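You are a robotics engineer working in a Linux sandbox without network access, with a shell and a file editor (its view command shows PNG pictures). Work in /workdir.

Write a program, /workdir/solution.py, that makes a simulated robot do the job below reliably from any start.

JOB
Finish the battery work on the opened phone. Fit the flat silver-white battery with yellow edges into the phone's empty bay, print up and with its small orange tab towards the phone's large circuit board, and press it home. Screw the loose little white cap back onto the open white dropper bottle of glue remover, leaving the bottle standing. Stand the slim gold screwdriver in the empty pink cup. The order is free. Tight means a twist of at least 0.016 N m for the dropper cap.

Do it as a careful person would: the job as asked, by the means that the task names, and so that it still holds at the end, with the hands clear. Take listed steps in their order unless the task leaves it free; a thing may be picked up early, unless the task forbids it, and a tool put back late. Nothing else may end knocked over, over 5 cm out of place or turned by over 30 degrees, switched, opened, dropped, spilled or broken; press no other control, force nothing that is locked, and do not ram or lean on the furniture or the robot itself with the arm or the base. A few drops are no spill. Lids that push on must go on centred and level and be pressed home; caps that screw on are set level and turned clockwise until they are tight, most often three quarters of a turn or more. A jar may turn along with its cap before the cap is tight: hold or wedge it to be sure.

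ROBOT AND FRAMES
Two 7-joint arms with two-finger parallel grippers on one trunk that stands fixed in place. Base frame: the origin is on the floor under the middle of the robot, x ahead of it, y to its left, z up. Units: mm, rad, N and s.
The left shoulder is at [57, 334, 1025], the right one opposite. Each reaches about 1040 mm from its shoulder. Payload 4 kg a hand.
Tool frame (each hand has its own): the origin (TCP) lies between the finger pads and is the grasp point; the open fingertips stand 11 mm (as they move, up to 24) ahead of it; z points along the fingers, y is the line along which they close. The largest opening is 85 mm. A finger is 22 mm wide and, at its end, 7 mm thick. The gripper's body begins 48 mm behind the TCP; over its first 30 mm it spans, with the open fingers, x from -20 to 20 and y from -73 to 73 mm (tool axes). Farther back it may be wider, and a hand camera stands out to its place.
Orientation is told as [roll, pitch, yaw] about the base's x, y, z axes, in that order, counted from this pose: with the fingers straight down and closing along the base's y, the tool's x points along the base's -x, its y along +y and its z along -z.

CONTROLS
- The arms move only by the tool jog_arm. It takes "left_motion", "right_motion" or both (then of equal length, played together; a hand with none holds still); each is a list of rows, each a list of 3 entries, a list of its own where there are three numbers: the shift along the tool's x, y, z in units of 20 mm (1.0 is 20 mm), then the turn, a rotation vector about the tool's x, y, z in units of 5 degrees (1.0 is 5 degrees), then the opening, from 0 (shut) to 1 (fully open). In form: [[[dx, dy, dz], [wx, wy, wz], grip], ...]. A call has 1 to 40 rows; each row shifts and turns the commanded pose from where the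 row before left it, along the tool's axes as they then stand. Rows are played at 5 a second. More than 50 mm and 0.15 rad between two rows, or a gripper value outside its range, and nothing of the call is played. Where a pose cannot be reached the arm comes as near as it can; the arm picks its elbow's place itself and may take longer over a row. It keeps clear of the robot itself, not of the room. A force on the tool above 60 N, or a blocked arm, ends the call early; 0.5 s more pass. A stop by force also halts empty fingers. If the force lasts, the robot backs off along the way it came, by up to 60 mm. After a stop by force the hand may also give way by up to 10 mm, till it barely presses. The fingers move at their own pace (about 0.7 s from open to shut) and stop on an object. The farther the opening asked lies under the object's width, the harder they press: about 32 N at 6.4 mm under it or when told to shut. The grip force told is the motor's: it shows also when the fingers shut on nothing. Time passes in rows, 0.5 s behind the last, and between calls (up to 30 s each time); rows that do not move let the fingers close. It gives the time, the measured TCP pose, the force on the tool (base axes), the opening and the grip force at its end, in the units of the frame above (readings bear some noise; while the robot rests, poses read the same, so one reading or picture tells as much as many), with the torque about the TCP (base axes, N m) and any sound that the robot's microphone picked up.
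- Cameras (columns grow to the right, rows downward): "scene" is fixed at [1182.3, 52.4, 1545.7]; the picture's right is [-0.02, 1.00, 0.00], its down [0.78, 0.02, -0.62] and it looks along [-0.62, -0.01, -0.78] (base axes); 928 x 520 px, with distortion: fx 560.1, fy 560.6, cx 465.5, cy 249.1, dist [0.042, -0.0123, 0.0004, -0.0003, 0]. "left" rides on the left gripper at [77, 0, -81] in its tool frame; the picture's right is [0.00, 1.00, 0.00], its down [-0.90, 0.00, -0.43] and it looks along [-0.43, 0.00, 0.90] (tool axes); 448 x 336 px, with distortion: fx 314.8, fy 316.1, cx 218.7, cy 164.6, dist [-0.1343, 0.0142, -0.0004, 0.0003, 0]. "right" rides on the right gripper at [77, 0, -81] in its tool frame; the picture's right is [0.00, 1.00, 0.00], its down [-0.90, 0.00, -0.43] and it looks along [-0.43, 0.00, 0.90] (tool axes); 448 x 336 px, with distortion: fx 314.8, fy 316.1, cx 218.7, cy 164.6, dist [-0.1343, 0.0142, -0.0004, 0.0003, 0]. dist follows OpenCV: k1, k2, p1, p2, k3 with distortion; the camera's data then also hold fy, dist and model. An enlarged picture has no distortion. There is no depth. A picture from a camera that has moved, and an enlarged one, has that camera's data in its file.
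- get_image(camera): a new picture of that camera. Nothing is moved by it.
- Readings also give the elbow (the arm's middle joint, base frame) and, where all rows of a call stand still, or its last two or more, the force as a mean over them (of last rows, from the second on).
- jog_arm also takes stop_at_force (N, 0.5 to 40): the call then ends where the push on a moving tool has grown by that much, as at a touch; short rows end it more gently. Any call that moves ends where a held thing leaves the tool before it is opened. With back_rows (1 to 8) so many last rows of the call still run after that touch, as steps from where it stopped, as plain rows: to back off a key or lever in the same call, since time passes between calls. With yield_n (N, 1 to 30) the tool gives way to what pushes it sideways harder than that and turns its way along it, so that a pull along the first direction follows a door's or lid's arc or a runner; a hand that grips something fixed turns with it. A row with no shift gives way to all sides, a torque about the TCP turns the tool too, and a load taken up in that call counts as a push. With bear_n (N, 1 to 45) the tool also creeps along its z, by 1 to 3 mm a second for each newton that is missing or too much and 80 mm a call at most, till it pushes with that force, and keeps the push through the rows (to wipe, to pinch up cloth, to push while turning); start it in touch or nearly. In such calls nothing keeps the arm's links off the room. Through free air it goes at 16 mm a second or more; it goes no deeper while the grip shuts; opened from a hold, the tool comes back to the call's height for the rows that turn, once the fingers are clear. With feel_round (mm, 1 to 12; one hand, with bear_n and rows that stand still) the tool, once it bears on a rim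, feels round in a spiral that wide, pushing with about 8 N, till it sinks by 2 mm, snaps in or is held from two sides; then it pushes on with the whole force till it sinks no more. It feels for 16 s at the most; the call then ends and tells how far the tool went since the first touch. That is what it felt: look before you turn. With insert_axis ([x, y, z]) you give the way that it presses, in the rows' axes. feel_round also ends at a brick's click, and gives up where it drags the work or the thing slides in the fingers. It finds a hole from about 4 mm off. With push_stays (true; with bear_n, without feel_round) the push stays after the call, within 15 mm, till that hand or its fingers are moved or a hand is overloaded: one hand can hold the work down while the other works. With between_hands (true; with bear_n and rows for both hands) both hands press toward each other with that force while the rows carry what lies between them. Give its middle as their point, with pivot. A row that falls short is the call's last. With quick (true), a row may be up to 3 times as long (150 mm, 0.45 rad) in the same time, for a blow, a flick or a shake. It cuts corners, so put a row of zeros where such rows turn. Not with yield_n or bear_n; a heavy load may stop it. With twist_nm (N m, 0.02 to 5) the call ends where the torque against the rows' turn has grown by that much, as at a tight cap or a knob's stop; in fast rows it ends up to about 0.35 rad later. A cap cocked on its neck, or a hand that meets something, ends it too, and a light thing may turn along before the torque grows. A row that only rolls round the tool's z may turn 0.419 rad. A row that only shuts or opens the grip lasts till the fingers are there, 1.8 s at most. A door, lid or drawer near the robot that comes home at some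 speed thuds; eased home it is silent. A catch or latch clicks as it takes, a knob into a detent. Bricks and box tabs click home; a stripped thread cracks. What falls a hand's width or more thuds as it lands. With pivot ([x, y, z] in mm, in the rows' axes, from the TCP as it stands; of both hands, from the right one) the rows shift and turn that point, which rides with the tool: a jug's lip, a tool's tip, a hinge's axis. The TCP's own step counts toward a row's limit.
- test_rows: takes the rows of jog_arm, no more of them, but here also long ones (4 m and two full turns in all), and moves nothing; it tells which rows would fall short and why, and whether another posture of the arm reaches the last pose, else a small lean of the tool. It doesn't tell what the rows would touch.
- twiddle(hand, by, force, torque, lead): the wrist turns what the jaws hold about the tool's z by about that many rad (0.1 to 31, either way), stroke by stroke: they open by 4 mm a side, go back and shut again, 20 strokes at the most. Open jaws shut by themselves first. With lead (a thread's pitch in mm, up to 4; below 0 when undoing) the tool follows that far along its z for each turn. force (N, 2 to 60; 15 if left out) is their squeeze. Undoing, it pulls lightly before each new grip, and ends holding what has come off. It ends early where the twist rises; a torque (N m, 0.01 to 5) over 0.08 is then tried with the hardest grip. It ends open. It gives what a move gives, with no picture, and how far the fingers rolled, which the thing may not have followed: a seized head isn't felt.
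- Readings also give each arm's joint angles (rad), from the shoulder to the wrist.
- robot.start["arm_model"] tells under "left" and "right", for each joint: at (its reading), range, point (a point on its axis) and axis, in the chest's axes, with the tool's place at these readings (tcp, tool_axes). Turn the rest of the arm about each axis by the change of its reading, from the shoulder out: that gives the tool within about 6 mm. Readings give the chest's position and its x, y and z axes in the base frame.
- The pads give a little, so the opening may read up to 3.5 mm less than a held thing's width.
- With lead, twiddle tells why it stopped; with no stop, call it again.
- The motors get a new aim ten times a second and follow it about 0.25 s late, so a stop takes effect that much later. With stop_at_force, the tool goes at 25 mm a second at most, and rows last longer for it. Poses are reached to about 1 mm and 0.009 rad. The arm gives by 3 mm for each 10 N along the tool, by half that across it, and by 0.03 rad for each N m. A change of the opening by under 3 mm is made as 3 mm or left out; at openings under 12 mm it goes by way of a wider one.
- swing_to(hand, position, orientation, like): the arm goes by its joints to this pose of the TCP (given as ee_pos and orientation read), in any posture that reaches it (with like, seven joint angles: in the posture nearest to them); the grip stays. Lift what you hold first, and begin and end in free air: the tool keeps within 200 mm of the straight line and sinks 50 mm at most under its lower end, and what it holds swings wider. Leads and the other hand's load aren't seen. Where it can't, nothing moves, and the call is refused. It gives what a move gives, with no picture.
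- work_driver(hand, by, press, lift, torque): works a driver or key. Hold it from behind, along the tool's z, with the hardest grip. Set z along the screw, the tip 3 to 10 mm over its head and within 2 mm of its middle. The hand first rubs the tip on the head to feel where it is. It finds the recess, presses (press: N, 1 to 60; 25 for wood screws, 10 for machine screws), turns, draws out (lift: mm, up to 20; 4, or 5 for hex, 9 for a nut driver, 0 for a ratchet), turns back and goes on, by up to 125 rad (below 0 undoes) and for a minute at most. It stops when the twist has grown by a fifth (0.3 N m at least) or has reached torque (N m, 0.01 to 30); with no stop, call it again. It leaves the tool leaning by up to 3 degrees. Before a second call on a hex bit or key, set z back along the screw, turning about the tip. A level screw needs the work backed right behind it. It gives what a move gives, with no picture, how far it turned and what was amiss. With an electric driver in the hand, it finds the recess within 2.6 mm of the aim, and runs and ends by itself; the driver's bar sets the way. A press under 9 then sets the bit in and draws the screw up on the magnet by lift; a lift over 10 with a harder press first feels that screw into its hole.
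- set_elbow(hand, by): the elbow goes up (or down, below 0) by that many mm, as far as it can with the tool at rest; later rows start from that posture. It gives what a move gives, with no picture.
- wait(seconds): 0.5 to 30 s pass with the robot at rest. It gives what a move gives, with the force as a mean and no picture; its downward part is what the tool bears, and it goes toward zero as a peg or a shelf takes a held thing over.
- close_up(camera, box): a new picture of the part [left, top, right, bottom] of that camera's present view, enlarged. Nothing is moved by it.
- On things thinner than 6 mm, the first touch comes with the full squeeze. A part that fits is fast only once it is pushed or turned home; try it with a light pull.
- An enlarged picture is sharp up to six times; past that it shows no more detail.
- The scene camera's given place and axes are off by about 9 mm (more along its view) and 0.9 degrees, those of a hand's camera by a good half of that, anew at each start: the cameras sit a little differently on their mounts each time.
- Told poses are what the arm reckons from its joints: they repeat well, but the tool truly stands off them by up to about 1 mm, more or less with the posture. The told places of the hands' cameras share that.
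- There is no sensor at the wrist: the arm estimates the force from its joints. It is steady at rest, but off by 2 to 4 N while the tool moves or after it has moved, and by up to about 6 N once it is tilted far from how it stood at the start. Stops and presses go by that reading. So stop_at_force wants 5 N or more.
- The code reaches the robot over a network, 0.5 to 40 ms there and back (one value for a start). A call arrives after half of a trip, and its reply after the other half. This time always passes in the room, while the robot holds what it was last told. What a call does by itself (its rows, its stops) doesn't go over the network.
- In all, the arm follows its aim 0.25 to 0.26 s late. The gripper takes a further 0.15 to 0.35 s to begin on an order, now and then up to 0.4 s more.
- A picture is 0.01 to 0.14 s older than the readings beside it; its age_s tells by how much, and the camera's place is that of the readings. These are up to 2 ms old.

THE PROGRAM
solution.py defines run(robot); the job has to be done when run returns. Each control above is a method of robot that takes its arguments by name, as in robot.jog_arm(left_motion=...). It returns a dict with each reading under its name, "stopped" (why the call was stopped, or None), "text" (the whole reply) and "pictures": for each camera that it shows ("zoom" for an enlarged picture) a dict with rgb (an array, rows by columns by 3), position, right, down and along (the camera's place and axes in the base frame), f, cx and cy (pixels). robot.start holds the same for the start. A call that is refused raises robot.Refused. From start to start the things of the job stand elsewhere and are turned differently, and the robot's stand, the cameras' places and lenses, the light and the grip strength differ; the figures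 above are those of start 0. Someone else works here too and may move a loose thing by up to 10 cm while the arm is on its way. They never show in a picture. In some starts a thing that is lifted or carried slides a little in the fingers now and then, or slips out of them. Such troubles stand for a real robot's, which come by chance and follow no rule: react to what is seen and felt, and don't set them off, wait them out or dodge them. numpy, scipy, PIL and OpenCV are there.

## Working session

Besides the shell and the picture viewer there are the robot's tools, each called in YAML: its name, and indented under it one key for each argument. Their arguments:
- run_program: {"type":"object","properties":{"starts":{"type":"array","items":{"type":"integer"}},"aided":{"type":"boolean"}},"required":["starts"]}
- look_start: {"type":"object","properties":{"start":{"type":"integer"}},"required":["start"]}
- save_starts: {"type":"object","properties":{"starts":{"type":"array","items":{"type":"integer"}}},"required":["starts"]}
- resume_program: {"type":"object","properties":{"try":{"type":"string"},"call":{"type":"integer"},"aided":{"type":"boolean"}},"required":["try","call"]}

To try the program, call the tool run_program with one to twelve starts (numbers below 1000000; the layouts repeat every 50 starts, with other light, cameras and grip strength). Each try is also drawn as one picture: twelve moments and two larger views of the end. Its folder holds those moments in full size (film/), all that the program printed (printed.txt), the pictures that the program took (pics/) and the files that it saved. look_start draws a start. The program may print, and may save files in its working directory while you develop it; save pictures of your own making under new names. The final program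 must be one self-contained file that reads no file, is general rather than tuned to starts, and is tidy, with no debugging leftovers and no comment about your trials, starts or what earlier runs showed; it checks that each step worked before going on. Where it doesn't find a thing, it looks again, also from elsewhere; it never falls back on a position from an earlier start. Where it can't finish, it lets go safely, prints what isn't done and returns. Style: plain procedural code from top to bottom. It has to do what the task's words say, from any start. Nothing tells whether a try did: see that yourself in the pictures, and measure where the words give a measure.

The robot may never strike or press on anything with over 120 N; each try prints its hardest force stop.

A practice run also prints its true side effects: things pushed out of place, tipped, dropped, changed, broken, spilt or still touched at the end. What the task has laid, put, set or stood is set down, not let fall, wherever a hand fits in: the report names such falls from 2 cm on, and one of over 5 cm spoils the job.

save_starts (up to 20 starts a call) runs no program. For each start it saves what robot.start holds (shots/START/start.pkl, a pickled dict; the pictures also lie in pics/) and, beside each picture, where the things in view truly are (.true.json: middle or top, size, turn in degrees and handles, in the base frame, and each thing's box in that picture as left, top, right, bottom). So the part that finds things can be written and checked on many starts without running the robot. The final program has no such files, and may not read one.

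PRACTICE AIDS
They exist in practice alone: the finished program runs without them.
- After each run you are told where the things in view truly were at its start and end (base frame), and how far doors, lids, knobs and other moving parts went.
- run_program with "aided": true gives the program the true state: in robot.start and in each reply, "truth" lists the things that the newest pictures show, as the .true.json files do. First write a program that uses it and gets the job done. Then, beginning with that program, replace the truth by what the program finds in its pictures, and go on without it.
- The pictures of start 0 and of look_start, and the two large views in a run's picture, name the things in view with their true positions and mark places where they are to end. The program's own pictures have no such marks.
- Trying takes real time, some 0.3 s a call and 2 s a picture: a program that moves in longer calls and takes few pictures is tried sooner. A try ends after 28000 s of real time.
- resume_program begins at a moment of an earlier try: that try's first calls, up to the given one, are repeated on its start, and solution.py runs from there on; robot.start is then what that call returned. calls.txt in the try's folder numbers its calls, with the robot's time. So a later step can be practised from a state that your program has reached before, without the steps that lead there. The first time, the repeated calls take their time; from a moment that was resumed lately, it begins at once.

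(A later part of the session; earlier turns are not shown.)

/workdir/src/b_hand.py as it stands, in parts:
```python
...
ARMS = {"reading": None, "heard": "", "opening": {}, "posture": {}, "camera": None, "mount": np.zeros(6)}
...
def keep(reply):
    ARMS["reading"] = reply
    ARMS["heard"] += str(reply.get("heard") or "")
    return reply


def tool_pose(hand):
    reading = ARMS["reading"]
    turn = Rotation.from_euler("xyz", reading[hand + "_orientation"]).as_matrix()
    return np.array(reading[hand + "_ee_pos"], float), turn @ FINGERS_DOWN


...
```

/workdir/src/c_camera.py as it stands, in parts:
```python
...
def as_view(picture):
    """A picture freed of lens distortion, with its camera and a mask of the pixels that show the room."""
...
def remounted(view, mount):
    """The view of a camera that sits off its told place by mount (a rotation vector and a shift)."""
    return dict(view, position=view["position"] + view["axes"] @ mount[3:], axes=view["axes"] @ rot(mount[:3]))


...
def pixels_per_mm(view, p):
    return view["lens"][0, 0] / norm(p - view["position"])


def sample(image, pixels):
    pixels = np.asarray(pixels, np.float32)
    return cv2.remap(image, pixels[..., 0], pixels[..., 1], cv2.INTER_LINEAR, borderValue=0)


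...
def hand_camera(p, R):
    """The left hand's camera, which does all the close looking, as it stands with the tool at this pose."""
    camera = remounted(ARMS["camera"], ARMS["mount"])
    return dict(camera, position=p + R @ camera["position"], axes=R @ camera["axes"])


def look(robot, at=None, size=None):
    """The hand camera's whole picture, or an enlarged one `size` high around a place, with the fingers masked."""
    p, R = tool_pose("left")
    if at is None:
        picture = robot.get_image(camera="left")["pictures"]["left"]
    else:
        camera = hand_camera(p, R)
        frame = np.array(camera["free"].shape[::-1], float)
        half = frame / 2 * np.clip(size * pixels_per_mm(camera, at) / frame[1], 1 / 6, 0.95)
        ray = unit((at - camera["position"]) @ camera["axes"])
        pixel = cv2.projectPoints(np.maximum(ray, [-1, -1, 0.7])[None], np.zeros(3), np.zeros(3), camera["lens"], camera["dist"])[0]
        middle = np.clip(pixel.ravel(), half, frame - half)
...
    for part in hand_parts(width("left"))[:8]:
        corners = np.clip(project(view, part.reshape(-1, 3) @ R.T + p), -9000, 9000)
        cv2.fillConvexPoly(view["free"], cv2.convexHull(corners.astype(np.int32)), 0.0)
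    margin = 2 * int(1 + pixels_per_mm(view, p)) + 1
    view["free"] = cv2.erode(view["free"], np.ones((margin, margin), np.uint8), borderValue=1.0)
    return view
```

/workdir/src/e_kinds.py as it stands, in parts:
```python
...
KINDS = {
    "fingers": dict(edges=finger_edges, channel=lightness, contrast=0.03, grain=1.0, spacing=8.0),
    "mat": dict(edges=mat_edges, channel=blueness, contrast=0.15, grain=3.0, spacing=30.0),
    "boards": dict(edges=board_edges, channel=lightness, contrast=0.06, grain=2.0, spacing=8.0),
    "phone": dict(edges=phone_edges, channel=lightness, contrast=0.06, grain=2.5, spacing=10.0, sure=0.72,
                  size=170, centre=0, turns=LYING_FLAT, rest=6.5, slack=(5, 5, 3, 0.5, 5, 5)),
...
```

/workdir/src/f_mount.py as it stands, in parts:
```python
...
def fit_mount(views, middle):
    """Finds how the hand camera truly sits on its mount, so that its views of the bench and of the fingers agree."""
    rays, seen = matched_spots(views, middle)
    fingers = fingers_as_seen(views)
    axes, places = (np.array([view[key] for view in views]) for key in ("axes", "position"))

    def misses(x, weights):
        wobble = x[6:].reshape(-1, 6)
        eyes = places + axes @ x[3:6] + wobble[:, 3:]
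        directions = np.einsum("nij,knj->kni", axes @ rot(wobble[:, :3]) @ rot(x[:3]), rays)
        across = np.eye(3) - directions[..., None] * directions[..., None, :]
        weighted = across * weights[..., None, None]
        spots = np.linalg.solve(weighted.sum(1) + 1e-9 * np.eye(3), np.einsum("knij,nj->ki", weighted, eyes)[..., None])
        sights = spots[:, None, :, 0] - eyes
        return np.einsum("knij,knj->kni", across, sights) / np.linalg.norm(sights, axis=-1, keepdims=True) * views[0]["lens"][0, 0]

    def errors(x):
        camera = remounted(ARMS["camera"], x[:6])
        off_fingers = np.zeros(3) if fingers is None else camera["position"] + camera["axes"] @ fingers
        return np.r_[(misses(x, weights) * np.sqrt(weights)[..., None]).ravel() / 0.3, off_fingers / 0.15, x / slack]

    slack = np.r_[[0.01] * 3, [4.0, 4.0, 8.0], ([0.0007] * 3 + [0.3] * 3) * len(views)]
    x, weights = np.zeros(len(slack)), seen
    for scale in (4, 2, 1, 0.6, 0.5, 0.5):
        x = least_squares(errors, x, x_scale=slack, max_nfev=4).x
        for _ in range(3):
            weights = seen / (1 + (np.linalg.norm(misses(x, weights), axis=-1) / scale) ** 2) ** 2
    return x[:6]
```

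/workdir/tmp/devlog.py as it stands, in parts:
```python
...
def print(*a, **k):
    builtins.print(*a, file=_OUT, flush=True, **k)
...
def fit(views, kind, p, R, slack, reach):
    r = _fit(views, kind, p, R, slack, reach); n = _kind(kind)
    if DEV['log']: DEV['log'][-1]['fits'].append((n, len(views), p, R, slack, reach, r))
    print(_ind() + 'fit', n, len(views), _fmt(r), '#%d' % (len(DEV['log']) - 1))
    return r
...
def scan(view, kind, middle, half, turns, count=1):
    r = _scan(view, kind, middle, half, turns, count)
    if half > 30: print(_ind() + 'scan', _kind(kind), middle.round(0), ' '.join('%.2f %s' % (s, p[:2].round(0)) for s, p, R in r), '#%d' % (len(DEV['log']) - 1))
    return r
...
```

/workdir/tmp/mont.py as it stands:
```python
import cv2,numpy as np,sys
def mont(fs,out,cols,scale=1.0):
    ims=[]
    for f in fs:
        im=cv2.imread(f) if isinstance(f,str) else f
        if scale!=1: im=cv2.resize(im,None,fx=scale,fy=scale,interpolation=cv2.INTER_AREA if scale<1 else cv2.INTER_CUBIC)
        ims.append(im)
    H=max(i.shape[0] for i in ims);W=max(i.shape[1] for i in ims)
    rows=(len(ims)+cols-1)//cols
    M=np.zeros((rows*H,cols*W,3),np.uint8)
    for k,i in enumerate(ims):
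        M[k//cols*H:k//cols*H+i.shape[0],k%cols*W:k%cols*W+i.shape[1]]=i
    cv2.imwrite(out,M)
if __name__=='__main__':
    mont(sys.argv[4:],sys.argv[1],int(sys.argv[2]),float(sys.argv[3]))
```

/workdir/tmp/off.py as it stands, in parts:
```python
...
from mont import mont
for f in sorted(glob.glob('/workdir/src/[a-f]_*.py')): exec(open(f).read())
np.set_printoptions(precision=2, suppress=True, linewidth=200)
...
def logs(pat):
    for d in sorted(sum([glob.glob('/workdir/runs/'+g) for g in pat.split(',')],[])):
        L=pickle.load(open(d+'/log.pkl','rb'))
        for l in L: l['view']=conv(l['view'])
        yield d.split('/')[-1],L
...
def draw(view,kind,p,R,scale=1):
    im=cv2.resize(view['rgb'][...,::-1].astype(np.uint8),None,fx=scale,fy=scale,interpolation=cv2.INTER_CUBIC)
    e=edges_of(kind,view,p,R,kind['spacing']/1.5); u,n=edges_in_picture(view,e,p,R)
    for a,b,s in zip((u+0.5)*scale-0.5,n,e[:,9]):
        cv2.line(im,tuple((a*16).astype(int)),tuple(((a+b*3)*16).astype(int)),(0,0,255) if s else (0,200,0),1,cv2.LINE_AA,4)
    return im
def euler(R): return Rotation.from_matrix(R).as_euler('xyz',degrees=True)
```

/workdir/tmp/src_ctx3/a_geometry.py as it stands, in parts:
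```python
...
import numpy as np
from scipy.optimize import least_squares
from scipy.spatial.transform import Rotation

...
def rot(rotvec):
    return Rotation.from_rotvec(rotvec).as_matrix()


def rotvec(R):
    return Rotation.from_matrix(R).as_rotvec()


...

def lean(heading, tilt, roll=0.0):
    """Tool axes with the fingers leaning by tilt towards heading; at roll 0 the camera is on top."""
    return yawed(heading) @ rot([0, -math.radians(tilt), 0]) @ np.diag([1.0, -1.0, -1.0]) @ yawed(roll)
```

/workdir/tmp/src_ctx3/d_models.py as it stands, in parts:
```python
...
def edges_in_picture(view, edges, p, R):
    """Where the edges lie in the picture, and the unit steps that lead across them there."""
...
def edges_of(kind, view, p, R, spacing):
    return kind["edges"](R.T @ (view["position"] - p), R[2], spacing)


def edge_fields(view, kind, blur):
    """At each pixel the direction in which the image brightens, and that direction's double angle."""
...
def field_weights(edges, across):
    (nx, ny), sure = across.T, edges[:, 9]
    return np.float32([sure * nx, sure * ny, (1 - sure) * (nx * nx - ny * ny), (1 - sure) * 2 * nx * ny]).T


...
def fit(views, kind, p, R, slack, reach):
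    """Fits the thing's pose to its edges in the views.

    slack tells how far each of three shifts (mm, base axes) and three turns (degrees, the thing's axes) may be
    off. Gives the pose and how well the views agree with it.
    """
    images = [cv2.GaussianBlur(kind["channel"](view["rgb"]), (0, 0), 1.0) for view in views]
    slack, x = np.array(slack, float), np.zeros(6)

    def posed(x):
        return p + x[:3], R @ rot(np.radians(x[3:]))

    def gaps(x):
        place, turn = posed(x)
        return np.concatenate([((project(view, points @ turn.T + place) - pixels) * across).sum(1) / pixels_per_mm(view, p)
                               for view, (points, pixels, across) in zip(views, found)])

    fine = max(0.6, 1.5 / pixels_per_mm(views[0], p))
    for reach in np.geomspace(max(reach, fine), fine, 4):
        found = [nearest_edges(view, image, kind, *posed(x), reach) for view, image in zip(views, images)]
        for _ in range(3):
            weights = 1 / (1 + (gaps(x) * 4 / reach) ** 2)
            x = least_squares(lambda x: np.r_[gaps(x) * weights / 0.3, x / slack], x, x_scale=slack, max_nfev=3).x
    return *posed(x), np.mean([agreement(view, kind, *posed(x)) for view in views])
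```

View /workdir/tmp/m1.png

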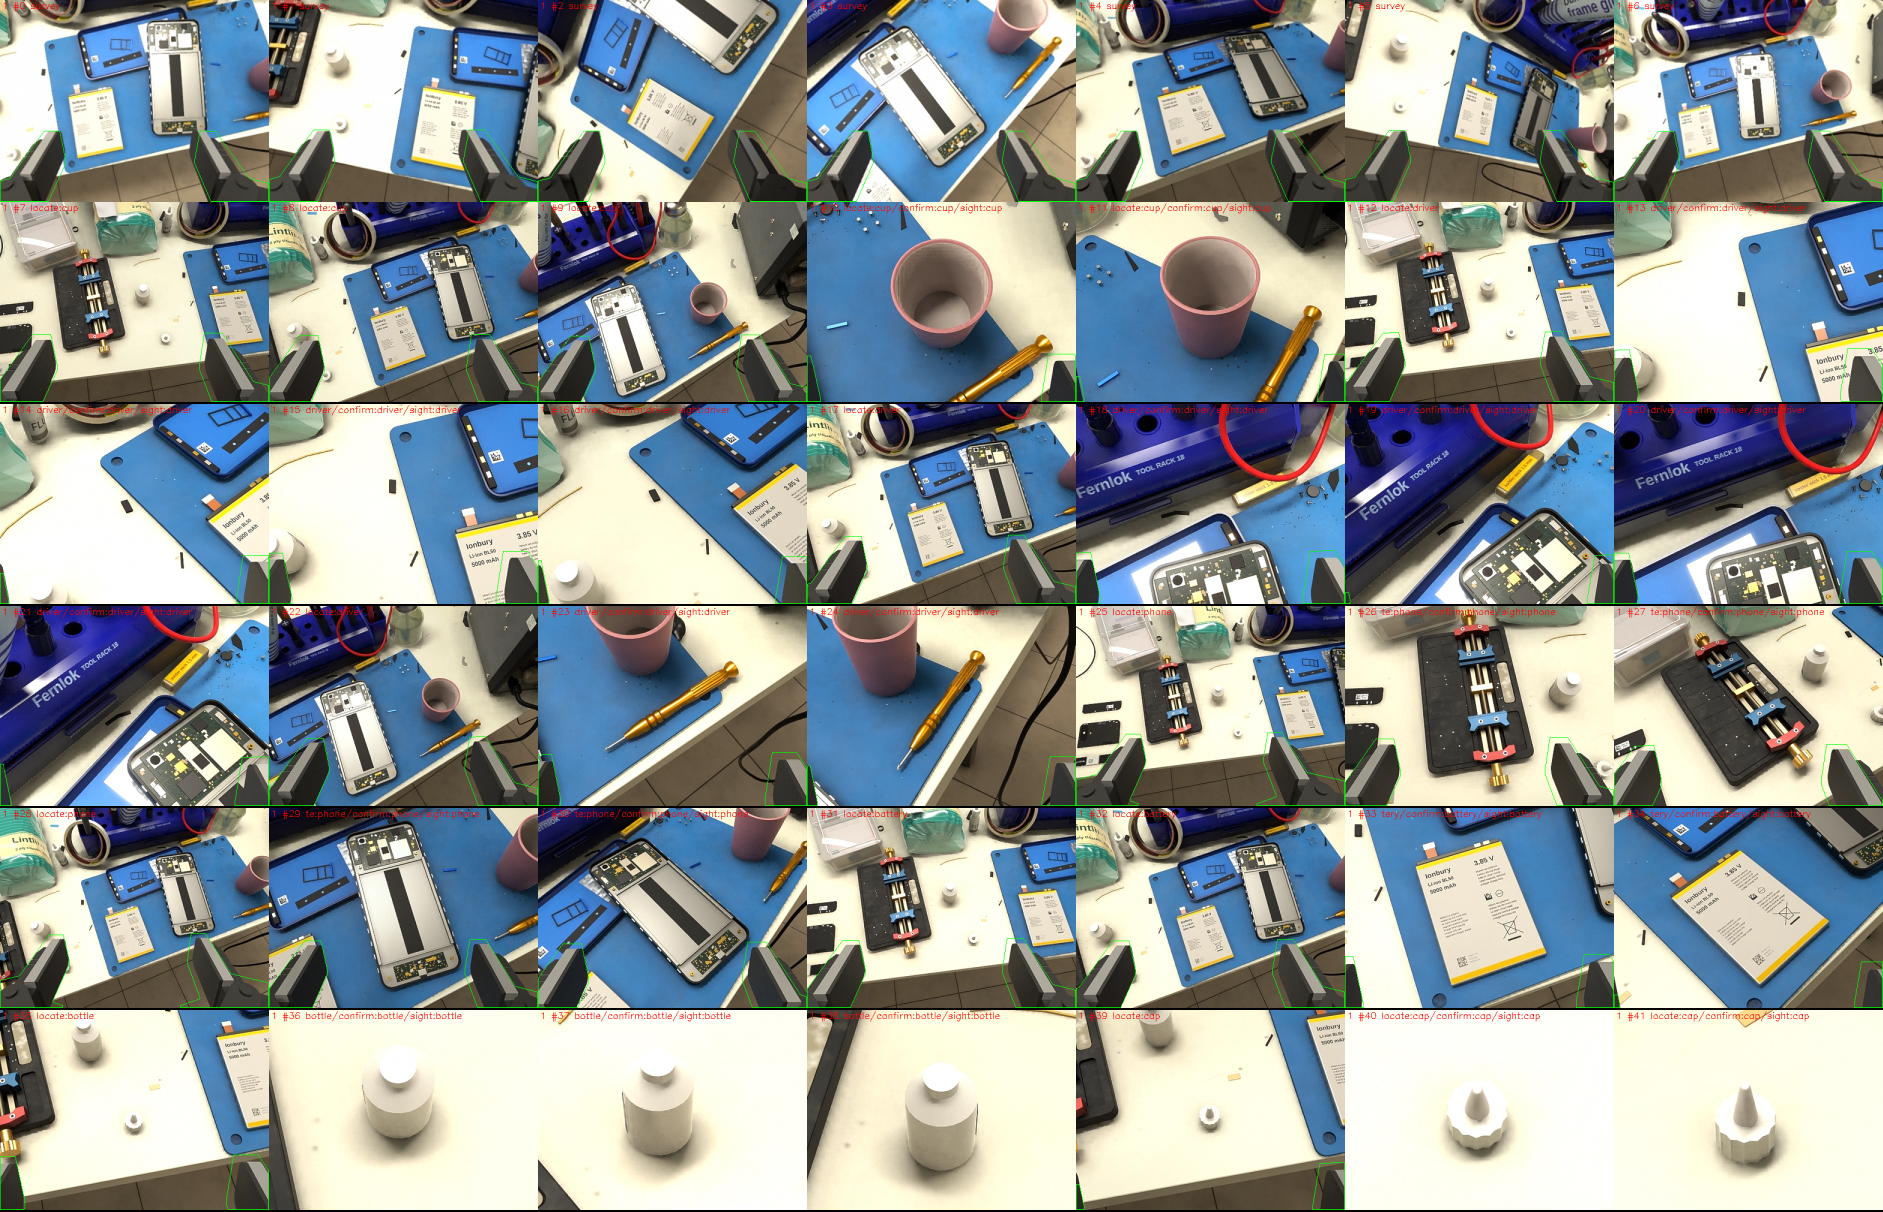

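```bash
cd /workdir && sed -i 's#src/\[a-f\]_#src/[a-g]_#' tmp/off.py && cat > tmp/t1.py <<'EOF'
exec(open('/workdir/tmp/off.py').read())
(name,L),=logs('020_start1')
ims=[]
for i in (35,36,37,38,40,41):
    v=L[i]['view']; n='bottle' if i<39 else 'cap'; k=KINDS[n]
    p=np.array([864.7,223.3,759.3]) if n=='bottle' else np.array([789.9,198,759.3])
    t=time.time(); p,R,s=fit([v],k,p,np.eye(3),k['slack'],2); print(i,p,s,time.time()-t, scan(v,k,p,10,[np.eye(3)],3))
    e=edges_of(k,v,p,R,k['spacing']/3); u,a=edges_in_picture(v,e,p,R)
    f=edge_fields(v,k,max(1.2,0.25*k['grain']*pixels_per_mm(v,p))); g=(sample(f,u[None])[0]*field_weights(e,a)).sum(1)
    im=cv2.resize(v['rgb'][...,::-1].astype(np.uint8),None,fx=1.5,fy=1.5)
    for q,w,su in zip(u*1.5,g,e[:,9]): cv2.circle(im,tuple(q.astype(int)),2,(0,int(255*max(w,0)),int(255*(1-max(w,0)))),-1 if su else 1)
    ims.append(im)
mont(ims,'/workdir/tmp/m1.png',3,1)
for i,n in ((7,'cup'),(12,'driver'),(25,'phone'),(31,'battery'),(35,'bottle'),(39,'cap')):
    t=time.time(); k=KINDS[n]; scan(L[i]['view'],k,L[i]['at'],0.6*(105 if k['size']<60 else 210),k['turns'],2); print(n,time.time()-t)
EOF
python tmp/t1.py 2>&1 | cut -c1-110
```

```text
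35 [863.9  223.24 759.3 ] 0.5372511748295681 0.047989606857299805 [(np.float32(0.5440253), array([863.9 , 223.
       [0., 1., 0.],
       [0., 0., 1.]])), (np.float32(0.38948214), array([857.9 , 223.24, 759.3 ]), array([[1., 0., 0.],
       [0., 1., 0.],
       [0., 0., 1.]])), (np.float32(0.15695001), array([853.9 , 217.24, 759.3 ]), array([[1., 0., 0.],
       [0., 1., 0.],
       [0., 0., 1.]]))]
36 [864.09 223.21 759.3 ] 0.5271017624556653 0.04132699966430664 [(np.float32(0.40250927), array([857.09, 224.
       [0., 1., 0.],
       [0., 0., 1.]])), (np.float32(0.33807296), array([864.09, 223.21, 759.3 ]), array([[1., 0., 0.],
       [0., 1., 0.],
       [0., 0., 1.]])), (np.float32(0.13560571), array([856.09, 218.21, 759.3 ]), array([[1., 0., 0.],
       [0., 1., 0.],
       [0., 0., 1.]]))]
37 [863.72 223.56 759.3 ] 0.5334430864662122 0.037572622299194336 [(np.float32(0.5011566), array([863.72, 223.
       [0., 1., 0.],
       [0., 0., 1.]])), (np.float32(0.3120132), array([856.72, 226.56, 759.3 ]), array([[1., 0., 0.],
       [0., 1., 0.],
       [0., 0., 1.]])), (np.float32(0.23540425), array([856.72, 220.56, 759.3 ]), array([[1., 0., 0.],
       [0., 1., 0.],
       [0., 0., 1.]]))]
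38 [864.84 223.28 759.3 ] 0.6106291179415546 0.0404353141784668 [(np.float32(0.5407643), array([864.84, 222.28
       [0., 1., 0.],
       [0., 0., 1.]])), (np.float32(0.35828292), array([858.84, 221.28, 759.3 ]), array([[1., 0., 0.],
       [0., 1., 0.],
       [0., 0., 1.]])), (np.float32(0.19666688), array([856.84, 230.28, 759.3 ]), array([[1., 0., 0.],
       [0., 1., 0.],
       [0., 0., 1.]]))]
40 [789.91 197.95 759.3 ] 0.5950274027312326 0.04060196876525879 [(np.float32(0.5278293), array([790.31, 198.3
       [0., 1., 0.],
       [0., 0., 1.]])), (np.float32(0.1255262), array([792.71, 189.55, 759.3 ]), array([[1., 0., 0.],
       [0., 1., 0.],
       [0., 0., 1.]])), (np.float32(0.11745373), array([794.31, 206.35, 759.3 ]), array([[1., 0., 0.],
       [0., 1., 0.],
       [0., 0., 1.]]))]
41 [789.78 198.05 759.3 ] 0.6568416146418722 0.03800344467163086 [(np.float32(0.56951666), array([788.58, 198.
       [0., 1., 0.],
       [0., 0., 1.]])), (np.float32(0.22210032), array([794.18, 195.25, 759.3 ]), array([[1., 0., 0.],
       [0., 1., 0.],
       [0., 0., 1.]])), (np.float32(0.12002484), array([783.78, 197.65, 759.3 ]), array([[1., 0., 0.],
       [0., 1., 0.],
       [0., 0., 1.]]))]
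cup 0.013532876968383789
driver 0.5308446884155273
phone 0.4306619167327881
battery 0.48849010467529297
bottle 0.016910076141357422
cap 0.019164562225341797
```

View /workdir/tmp/m1.png

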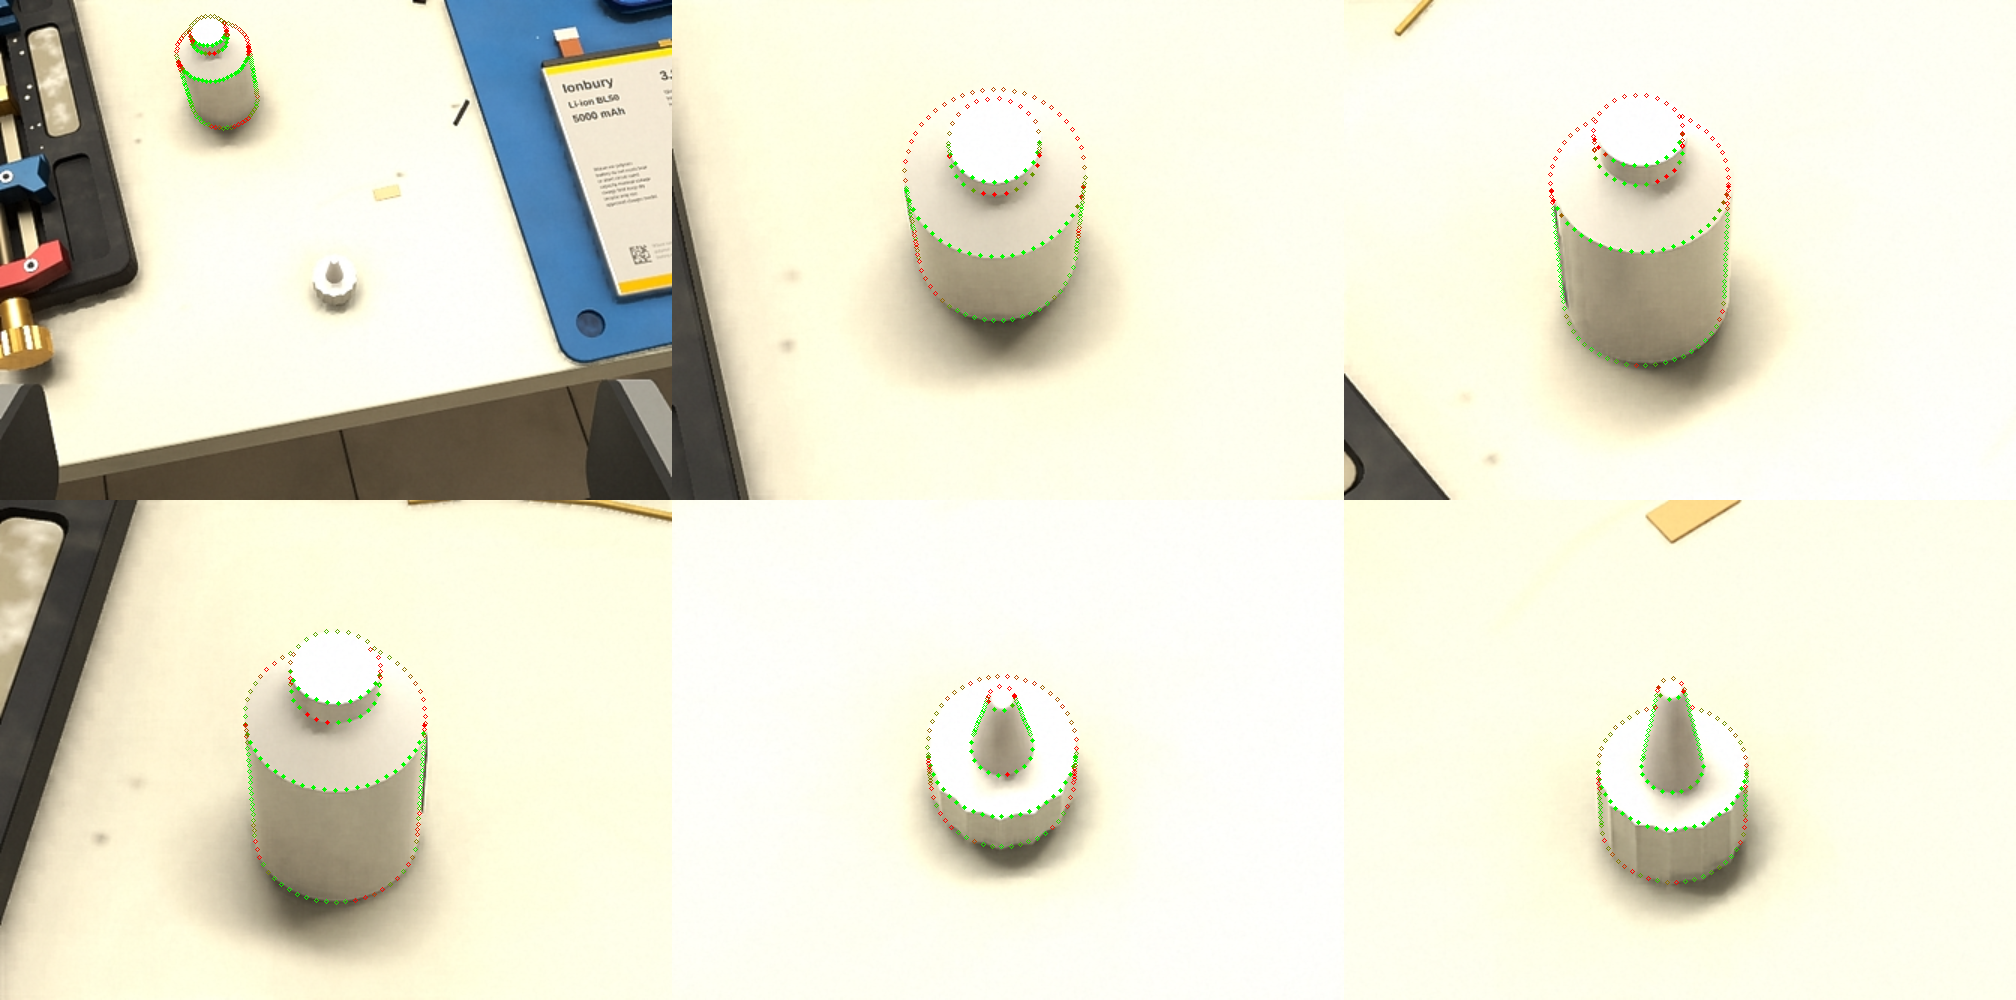

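```bash
cd /workdir && cat > tmp/t2.py <<'EOF'
exec(open('/workdir/tmp/off.py').read())
(name,L),=logs('020_start1')
p,R=L[0]['pose']; v=L[0]['view']
ARMS['camera']=dict(v,position=R.T@(v['position']-p),axes=R.T@v['axes'])
print(ARMS['camera']['position'], v['lens'], v['dist'])
for l in L[:12]:
    p,R=l['pose']; print(l['tag'], R.T@(l['view']['position']-p), np.degrees(rotvec(ARMS['camera']['axes'].T@R.T@l['view']['axes'])), l['view']['lens'][[0,1,0,1],[0,1,2,2]])
def raw(l):
    p,R=l['pose']; c=ARMS['camera']; return dict(l['view'],position=p+R@c['position'],axes=R@c['axes'])
mid=np.array([835.89,34.98,765.])
fa=fingers_as_seen
F=fa([l['view'] for l in L[:7]])
for idx in ([0,1,2,3,4,5,6],[0,1,2,3,4,5],[0,1,2,3,4,5,6,8,9,17,22,28,29,30,33,34]):
    vs=[raw(L[i]) for i in idx]
    for f in (F,None):
        fingers_as_seen=lambda v:f
        m=fit_mount(vs,mid); c=remounted(ARMS['camera'],m)
        print(len(idx),f is not None,np.degrees(m[:3]),m[3:],'fingers off',c['position']+c['axes']@F)
EOF
python tmp/t2.py 2>&1 | cut -c1-170
```

```text
[ 77.23   0.96 -81.4 ] [[314.8   0.  218.7]
 [  0.  316.1 164.6]
 [  0.    0.    1. ]] [-0.13  0.01 -0.    0.    0.  ]
survey [ 77.23   0.96 -81.4 ] [-0.  0.  0.] [314.8 316.1 218.7 164.6]
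survey [ 76.77   0.67 -81.77] [-0.08  0.06  0.1 ] [314.8 316.1 218.7 164.6]
survey [ 77.61   0.08 -81.53] [-0.17  0.03 -0.03] [314.8 316.1 218.7 164.6]
survey [ 77.39   0.47 -81.37] [-0.13  0.02  0.06] [314.8 316.1 218.7 164.6]
survey [ 77.06   0.5  -81.25] [-0.08 -0.02  0.05] [314.8 316.1 218.7 164.6]
survey [ 76.56   0.72 -81.32] [-0.04  0.07  0.08] [314.8 316.1 218.7 164.6]
survey [ 77.4    0.9  -81.03] [-0.16  0.03  0.09] [314.8 316.1 218.7 164.6]
locate:cup [ 80.72   4.23 -90.05] [-0.52  0.11  0.42] [376.6 376.6 225.1 165.6]
locate:cup [ 81.32   4.54 -89.9 ] [-0.65  0.12  0.46] [376.8 376.8 223.6 166.9]
locate:cup [ 81.66   4.38 -90.08] [-0.63  0.15  0.47] [376.2 376.2 225.7 166.9]
locate:cup/confirm:cup/sight:cup [ 81.35   4.3  -90.26] [-0.55  0.1   0.41] [579.4 579.4 224.5 169.3]
locate:cup/confirm:cup/sight:cup [ 81.42   3.56 -89.67] [-0.61  0.17  0.49] [608.8 608.8 224.4 165.4]
Traceback (most recent call last):
  File "/workdir/tmp/t2.py", line 18, in <module>
    print(len(idx),f is not None,np.degrees(m[:3]),m[3:],'fingers off',c['position']+c['axes']@F)
                                                                                     ~~~~~~~~~^~
ValueError: matmul: Input operand 1 does not have enough dimensions (has 0, gufunc core with signature (n?,k),(k,m?)->(n?,m?) requires 1)
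```

```bash
cd /workdir && cat > tmp/t3.py <<'EOF'
exec(open('/workdir/tmp/off.py').read())
for k in range(8):
    s=pickle.load(open(f'/workdir/shots/{k}/start.pkl','rb')); keep(s)
    out=[]
    for h in ('left','right'):
        p,R=tool_pose(h); v=as_view(s['pictures'][h])
        out+=[R.T@(v['position']-p), euler(R.T@v['axes'])]
    print(k,*out, s['left_ee_pos'], s['left_orientation'], s['pictures']['left']['position'], s['pictures']['left']['along'])
EOF
python tmp/t3.py 2>&1 | cut -c1-250; head -20 runs/020_start1/calls.txt; ls runs/020_start1/pics | head; cat runs/020_start1/pics/$(ls runs/020_start1/pics | grep json | grep -v true | sed -n 5p)
```

```text
0 [ 76.74  -1.06 -81.85] [-25.41   0.07  89.9 ] [ 77.34  -0.84 -82.26] [-25.35  -0.    89.96] [408.2, 212.4, 1087.1] [-0.002, -0.002, 0.0] [ 331.3  211.5 1168.8] [ 0.43  0.   -0.9 ]
1 [ 76.9  -1.  -81.5] [-25.56   0.06  89.97] [ 77.1   -1.06 -82.3 ] [-25.5    0.11  89.95] [470.7, 271.9, 1041.6] [0.0, 0.0, 0.0] [ 393.8  270.9 1123.1] [ 0.43  0.   -0.9 ]
2 [ 76.54   0.49 -81.75] [-25.44  -0.02  90.06] [ 76.42   0.4  -82.18] [-25.46  -0.01  90.1 ] [503.2, 206.9, 1032.5] [-0.002, -0.002, 0.002] [ 426.5  207.4 1114.1] [ 0.43 -0.   -0.9 ]
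3 [ 76.14   0.8  -81.45] [-25.33  -0.12  90.02] [ 75.97   0.45 -82.6 ] [-25.36  -0.07  90.09] [413.3, 201.0, 1083.3] [0.0, -0.002, 0.0] [ 337.   201.8 1164.6] [ 0.43 -0.   -0.9 ]
4 [ 76.2   0.4 -81.6] [-25.52  -0.04  90.  ] [ 76.2   0.1 -82.2] [-25.51  -0.01  89.98] [440.3, 131.9, 1066.3] [0.0, 0.0, 0.0] [ 364.1  132.3 1147.9] [ 0.43 -0.   -0.9 ]
5 [ 76.62  -0.98 -81.68] [-25.53   0.08  89.99] [ 76.74  -1.   -82.45] [-25.53   0.07  89.96] [499.5, 214.2, 1008.0] [0.0, -0.001, -0.001] [ 422.8  213.3 1089.6] [ 0.43  0.   -0.9 ]
6 [ 75.86   0.21 -81.65] [-25.51  -0.1   90.04] [ 76.32   0.05 -82.18] [-25.48  -0.04  90.01] [419.3, 188.6, 1067.4] [0.002, 0.002, 0.002] [ 343.6  188.5 1149.2] [ 0.43  0.   -0.9 ]
7 [ 76.34  -0.65 -81.55] [-25.52   0.02  90.05] [ 76.8   -0.97 -82.2 ] [-25.55   0.    90.09] [495.2, 224.4, 984.7] [0.0, -0.002, -0.002] [ 418.7  223.9 1066.1] [ 0.43 -0.   -0.9 ]
1 0.1 s get_image
2 0.1 s get_image
3 8.0 s swing_to
4 11.2 s jog_arm
5 11.2 s get_image
6 13.2 s jog_arm
7 13.2 s get_image
8 16.8 s jog_arm
9 16.9 s get_image
10 18.8 s jog_arm
11 18.8 s get_image
12 21.2 s jog_arm
13 21.3 s get_image
14 23.8 s jog_arm
15 23.9 s get_image
16 26.4 s jog_arm
17 26.5 s get_image
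18 30.4 s jog_arm
19 30.4 s close_up
20 32.8 s jog_arm
000_left.json
000_left.png
000_right.json
000_right.png
000_scene.json
000_scene.png
001_scene.json
001_scene.png
002_left.json
002_left.png
{"position": [393.7, 270.9, 1123.0], "right": [-0.0009, 1.0, 0.0006], "down": [0.9023, 0.0005, 0.4312], "along": [0.4312, 0.001, -0.9023], "f": 314.8, "cx": 218.7, "cy": 164.6, "fy": 316.1, "dist": [-0.1343, 0.0142, -0.0004, 0.0003, 0], "model": "radial", "age_s": 0.055}
```

```bash
cd /workdir && cat > tmp/t2.py <<'EOF'
exec(open('/workdir/tmp/off.py').read())
(name,L),=logs('020_start1')
p,R=L[0]['pose']; v=L[0]['view']
ARMS['camera']=dict(v,position=R.T@(v['position']-p),axes=R.T@v['axes'])
A=np.vstack([np.c_[l['pose'][1],np.eye(3)] for l in L[:7]]); b=np.concatenate([l['view']['position']-l['pose'][0] for l in L[:7]])
x=np.linalg.lstsq(A,b,rcond=None)[0]; print(x,(A@x-b).reshape(-1,3).std(0))
m0=np.r_[rotvec(ARMS['camera']['axes'].T@L[7]['pose'][1].T@L[7]['view']['axes'])]
# exact applied mount rotation is unknown here; estimate as mean over later views
m0=np.mean([rotvec(ARMS['camera']['axes'].T@l['pose'][1].T@l['view']['axes']) for l in L[7:]],0)-np.mean([rotvec(ARMS['camera']['axes'].T@l['pose'][1].T@l['view']['axes']) for l in L[:7]],0)
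def raw(i,mode):
    l=L[i]; p,R=l['pose']; c=ARMS['camera']
    ax=l['view']['axes'] if i<7 else l['view']['axes']@rot(m0).T
    return dict(l['view'],position=p+R@c['position'],axes=ax if mode else R@c['axes'])
mid=np.array([835.89,34.98,765.])
ARMS['camera']['free']=np.ones_like(v['free'])
F=fingers_as_seen([l['view'] for l in L[:7]]); print(F)
for mode in (1,0):
  for idx in ([0,1,2,3,4,5,6],[0,1,2,3,4,5,6,8,9,17,22,28,29,30,33,34]):
    vs=[raw(i,mode) for i in idx]
    for f in (F,None):
        fingers_as_seen=lambda v:f
        m=fit_mount(vs,mid); c=remounted(ARMS['camera'],m)
        print(mode,len(idx),f is not None,np.degrees(m[:3]),m[3:],'fingers off',c['position']+c['axes']@F)
        if f is not None:
            for n,ii in (('phone',(29,30)),('battery',(33,34)),('cap',(40,41)),('driver',(23,24))):
                p0,R0=L[ii[1]]['fits'][-1][-1][:2]; k=KINDS[n]
                print('    ',n,*[fit([remounted(raw(i,mode),m)],k,p0,R0,k['slack'],3)[0] for i in ii],fit([remounted(raw(i,mode),m) for i in ii],k,p0,R0,k['slack'],3)[0])
EOF
python tmp/t2.py 2>&1 | cut -c1-170
```

```text
[ 76.82  -0.03 -81.67   0.25  -0.85   0.02] [0.18 0.16 0.07]
[ -2.91  33.31 116.59]
1 7 True [-0.44  0.17  0.38] [ 1.96  0.8  -9.69] fingers off [-0.09 -0.03 -0.05]
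     phone [838.69 -34.85 768.49] [838.17 -35.75 768.94] [837.6  -34.45 771.53]
     battery [810.42  84.08 764.4 ] [810.48  83.81 765.41] [809.93  84.35 766.71]
     cap [789.72 199.44 759.25] [790.09 199.03 759.25] [789.77 199.37 759.25]
     driver [ 774.53 -152.57  766.88] [ 774.69 -152.77  766.91] [ 774.58 -152.6   766.94]
1 7 False [-0.39  0.17  0.36] [ 1.83  1.48 -9.67] fingers off [-0.63 -0.14 -0.25]
1 16 True [-0.43  0.17  0.4 ] [ 1.96  0.87 -9.71] fingers off [-0.12 -0.04 -0.08]
     phone [838.67 -34.83 768.5 ] [838.16 -35.73 768.95] [837.6  -34.44 771.51]
     battery [810.4   84.09 764.39] [810.47  83.83 765.41] [809.9   84.38 766.77]
     cap [789.7  199.45 759.25] [790.08 199.05 759.25] [789.75 199.38 759.25]
     driver [ 774.52 -152.56  766.88] [ 774.68 -152.75  766.91] [ 774.57 -152.59  766.94]
1 16 False [-0.38  0.16  0.39] [ 1.85  1.46 -9.8 ] fingers off [-0.55 -0.15 -0.35]
0 7 True [-0.59  0.27  0.45] [ 1.84  0.51 -9.62] fingers off [-0.1   0.   -0.06]
     phone [838.66 -35.24 768.49] [838.5  -35.92 769.07] [838.12 -35.   770.79]
     battery [810.58  83.87 764.7 ] [810.53  83.54 765.47] [810.31  83.84 766.  ]
     cap [789.69 199.23 759.25] [789.75 199.03 759.25] [789.71 199.13 759.26]
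     driver [ 774.75 -152.77  766.88] [ 774.64 -153.15  766.91] [ 774.67 -152.93  766.97]
0 7 False [-0.54  0.26  0.43] [ 1.89  1.27 -9.86] fingers off [-0.6   0.06 -0.53]
0 16 True [-0.57  0.26  0.42] [ 1.83  0.61 -9.64] fingers off [-0.14  0.01 -0.1 ]
     phone [838.65 -35.22 768.51] [838.51 -35.89 769.08] [838.13 -34.98 770.78]
     battery [810.57  83.89 764.71] [810.54  83.55 765.48] [810.29  83.88 766.07]
     cap [789.68 199.25 759.25] [789.76 199.05 759.25] [789.71 199.15 759.26]
     driver [ 774.74 -152.75  766.88] [ 774.65 -153.15  766.91] [ 774.67 -152.91  766.97]
0 16 False [-0.52  0.25  0.41] [ 1.91  1.3  -9.81] fingers off [-0.62  0.06 -0.48]
```

```bash
cd /workdir && cat >> tmp/t2.py <<'EOF'
print()
fingers_as_seen=lambda v:F
m=fit_mount([raw(i,1) for i in range(7)],mid)
k=KINDS['battery']; ims=[]
for i in (33,34):
    v=remounted(raw(i,1),m)
    for z in (762,764,766.5,769,772):
        p,R,s=fit([v],k,np.array([810.3,84,z]),np.eye(3),k['slack'],4); print(i,z,p,euler(R),s)
    ims.append(draw(v,k,p,R,2))
mont(ims,'/workdir/tmp/m1.png',2,1)
EOF
python tmp/t2.py 2>&1 | cut -c1-170 | tail -10
```

```text
33 762 [810.15  84.52 765.65] [-0.61 -0.4  -0.23] 0.980563753869277
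33 764 [810.13  84.55 765.74] [-0.59 -0.33 -0.22] 0.9807026248733044
33 766.5 [810.08  84.66 765.96] [-0.39 -0.15 -0.14] 0.9799871253726379
33 769 [810.05  84.71 766.07] [-0.28 -0.06 -0.1 ] 0.978769054251058
33 772 [810.11  84.78 765.81] [-0.22 -0.28 -0.08] 0.9767840496457132
34 762 [810.47  83.84 765.44] [ 0.01 -0.43 -0.09] 0.983686835448302
34 764 [810.48  83.82 765.41] [-0.   -0.44 -0.1 ] 0.9836382674433766
34 766.5 [810.45  83.86 765.48] [ 0.01 -0.41 -0.1 ] 0.9837437042292254
34 769 [810.43  83.88 765.53] [ 0.02 -0.38 -0.09] 0.9838947678339726
34 772 [809.57  85.85 769.65] [-1.25 -2.1  -0.36] 0.49969641020464856
```

View /workdir/tmp/m1.png

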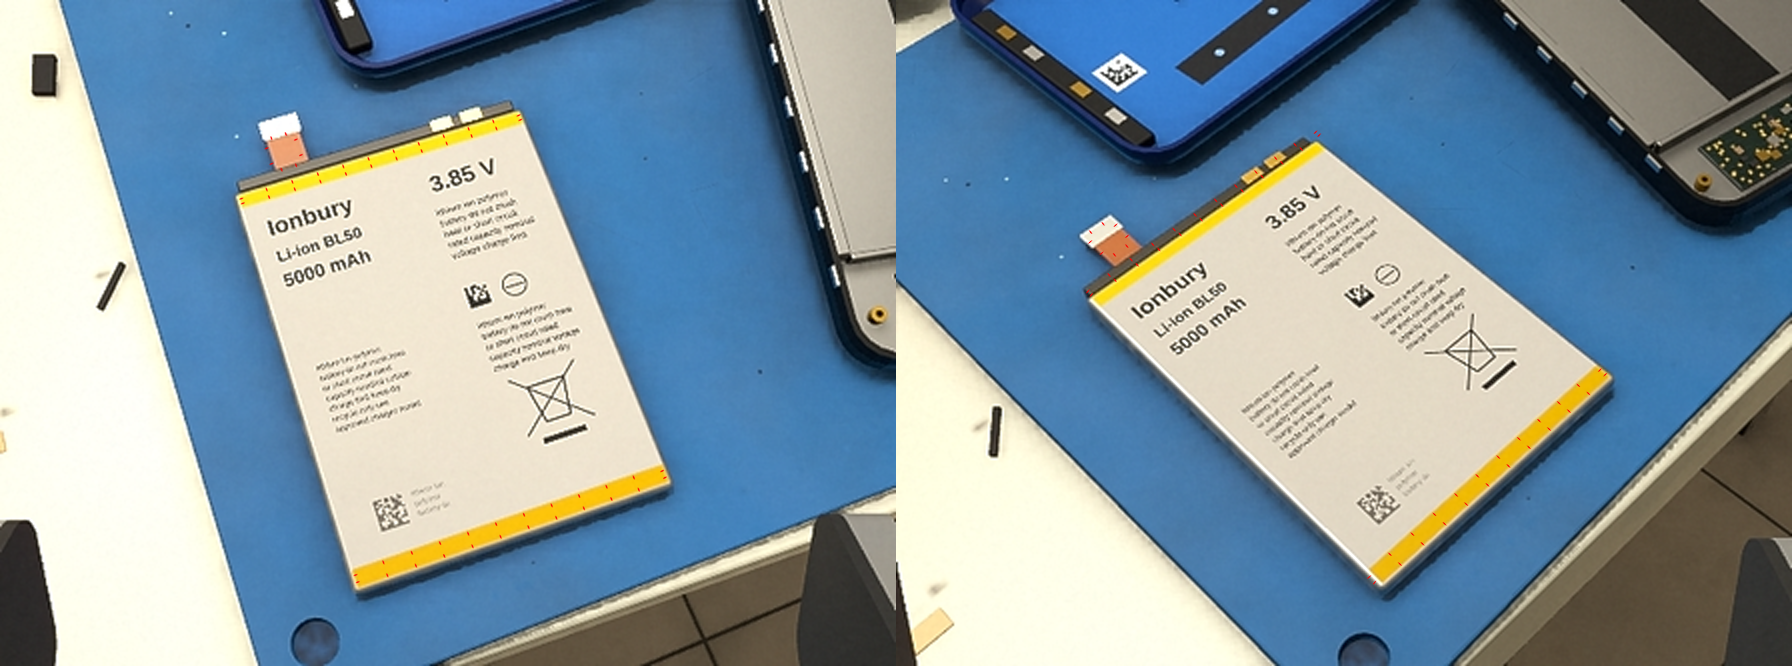

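```bash
cd /workdir && cat > tmp/ed.py <<'EOF'
def sub(path, old, new):
    path = '/workdir/src/' + path if '/' not in path else path
    s = open(path).read()
    assert old in s, (path, old)
    open(path, 'w').write(s.replace(old, new, 1))
EOF
python - <<'EOF'
import sys; sys.path.insert(0,'tmp')
from ed import sub
sub('a_geometry.py','from scipy.optimize import least_squares\n','')
sub('a_geometry.py','''def lean(''','''def bettered(errors, x, scale):
    """One Gauss-Newton step towards the least sum of squared errors."""
    now = errors(x)
    slopes = np.array([errors(x + step) - now for step in np.diag(scale * 1e-4)]).T / 1e-4
    return x - scale * np.linalg.lstsq(slopes, now, rcond=None)[0]


def lean(''')
sub('d_models.py','''            weights = 1 / (1 + (gaps(x) * 4 / reach) ** 2)
            x = least_squares(lambda x: np.r_[gaps(x) * weights / 0.3, x / slack], x, x_scale=slack, max_nfev=3).x
''','''            weights = 1 / (1 + (gaps(x) / (0.2 + reach / 4)) ** 2)
            x = bettered(lambda x: np.r_[gaps(x) * weights / 0.3, x / slack], x, slack)
''')
sub('f_mount.py','''    for scale in (4, 2, 1, 0.6, 0.5, 0.5):
        x = least_squares(errors, x, x_scale=slack, max_nfev=4).x
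''','''    for scale in (8, 4, 2, 1, 0.6, 0.5, 0.5):
        x = bettered(errors, x, slack)
''')
sub('c_camera.py','''    p, R = tool_pose("left")
    if at is None:
        picture = robot.get_image(camera="left")["pictures"]["left"]
    else:
        camera = hand_camera(p, R)
''','''    if at is None:
        picture = keep(robot.get_image(camera="left"))["pictures"]["left"]
    else:
        camera = hand_camera(*tool_pose("left"))
''')
sub('c_camera.py','''        picture = robot.close_up(camera="left", box=[int(v) for v in np.r_[middle - half, middle + half]])["pictures"]["zoom"]
    view = remounted(as_view(picture), ARMS["mount"])
''','''        box = [int(v) for v in np.r_[middle - half, middle + half]]
        picture = keep(robot.close_up(camera="left", box=box))["pictures"]["zoom"]
    p, R = tool_pose("left")
    view = remounted(dict(as_view(picture), position=p + R @ ARMS["camera"]["position"]), ARMS["mount"])
''')
EOF
python tmp/t2.py 2>&1 | cut -c1-170 | (head -7; tail -10); python - <<'EOF'
import pickle
L=pickle.load(open('/workdir/runs/013_start1/log.pkl','rb')) if False else None
EOF
grep -n "left_ee_pos" -r runs/*/printed.txt | head -3
```

```text
[ 76.82  -0.03 -81.67   0.25  -0.85   0.02] [0.18 0.16 0.07]
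[ -2.91  33.32 116.58]
1 7 True [-0.44  0.17  0.38] [ 1.97  0.78 -9.68] fingers off [-0.09 -0.03 -0.05]
     phone [838.72 -34.86 768.47] [838.28 -35.88 768.62] [837.77 -34.56 771.17]
     battery [810.14  84.52 765.73] [810.48  83.83 765.45] [809.95  84.41 766.68]
     cap [789.78 199.44 759.25] [790.11 199.04 759.25] [789.81 199.37 759.27]
     driver [ 774.51 -152.6   766.76] [ 774.64 -152.87  766.76] [ 774.56 -152.69  766.77]
runs/003_start1/printed.txt:7:left_ee_pos: [599.8, 200.1, 999.5]
runs/003_start1/printed.txt:27:left_ee_pos: [780.6, 130.6, 930.4]
runs/003_start1/printed.txt:45:chest axes: [[1.0, 0.0, 0.0001], [0.0, 1.0, 0.0], [-0.0001, 0.0, 1.0]] dict_keys(['stopped', 'text', 'clock', 'left_ee_pos', 'left_orientation', 'left_ft_force', 'left_ft_torque', 'left_gripper_width', 'left_finger_force', 'left_joint angles', 'left_elbow', 'right_ee_pos', 'right_orientation', 'right_ft_force', 'right_ft_torque', 'right_gripper_width', 'right_finger_force', 'right_joint angles', 'right_elbow', "left joints allow a turn about the tool's z of", 'chest position', 'chest axes', 'truth', 'pictures'])
```

```bash
cd /workdir && python tmp/t2.py 2>&1 | cut -c1-170 | tail -10; python - <<'EOF'
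import pickle,glob,os
for f in sorted(glob.glob('/workdir/runs/00[4-9]*/log.pkl'))[:1]:
    L=pickle.load(open(f,'rb')); print(f,[ (l.get('tag'),list(l.keys())) for l in L[:1]])
EOF
sed -n 44,48p runs/003_start1/printed.txt | cut -c1-600
```

```text
33 762 [810.15  84.52 765.71] [-0.61 -0.34 -0.26] 0.9805933989711728
33 764 [810.14  84.52 765.72] [-0.61 -0.33 -0.26] 0.980600141584579
33 766.5 [810.14  84.53 765.76] [-0.6  -0.3  -0.26] 0.9806838698027703
33 769 [810.13  84.54 765.79] [-0.59 -0.27 -0.26] 0.9807973886201536
33 772 [810.12  84.53 765.81] [-0.61 -0.25 -0.26] 0.9807665503712782
34 762 [810.49  83.83 765.44] [ 0.02 -0.44 -0.09] 0.9837508968220084
34 764 [810.48  83.83 765.45] [ 0.02 -0.44 -0.09] 0.9837438829229693
34 766.5 [810.47  83.84 765.48] [ 0.02 -0.42 -0.09] 0.9839169722841884
34 769 [810.46  83.85 765.5 ] [ 0.02 -0.41 -0.09] 0.9838894892327099
34 772 [810.45  83.87 765.53] [ 0.02 -0.39 -0.09] 0.984010064646231
/workdir/runs/004_start1/log.pkl [('start', ['tag', 'cam', 'pic', 'box', 'last', 'truth'])]
chest position: [-0.2, -0.3, 1024.7]
chest axes: [[1.0, 0.0, 0.0001], [0.0, 1.0, 0.0], [-0.0001, 0.0, 1.0]] dict_keys(['stopped', 'text', 'clock', 'left_ee_pos', 'left_orientation', 'left_ft_force', 'left_ft_torque', 'left_gripper_width', 'left_finger_force', 'left_joint angles', 'left_elbow', 'right_ee_pos', 'right_orientation', 'right_ft_force', 'right_ft_torque', 'right_gripper_width', 'right_finger_force', 'right_joint angles', 'right_elbow', "left joints allow a turn about the tool's z of", 'chest position', 'chest axes', 'truth', 'pictures'])
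go left [800.  80. 830.] err [ 0.8 -1.2  1.3] [-0.1 -0.2  0.2] None F [-2.7, 0.9, -1.0] T [0.03, -0.59, -0.03] w 85.2 0.1 q [0.56, 1.033, 0.372, 1.049, -0.18, 0.607, -0.325] t 12.0
{'position': array([825.9,  78.5, 940.3]), 'right': array([ 0.0024, -1.    ,  0.0025]), 'down': array([-0.9966, -0.0026, -0.0824]), 'along': array([ 0.0824, -0.0023, -0.9966]), 'f': 612.9, 'cx': 250.7, 'cy': 80.5, 'age_s': 0.031, 'rgb': (333, 448, 3)}
go left [800. -30. 840.] err [-1.1  1.1 -1.2] [ 0.2  0.3 -0.3] None F [-0.9, -0.7, -0.5] T [0.21, -0.2, -0.02] w 85.2 0.0 q [0.679, 1.087, 0.391, 0.944, -0.187, 0.578, -0.3] t 13.7
```

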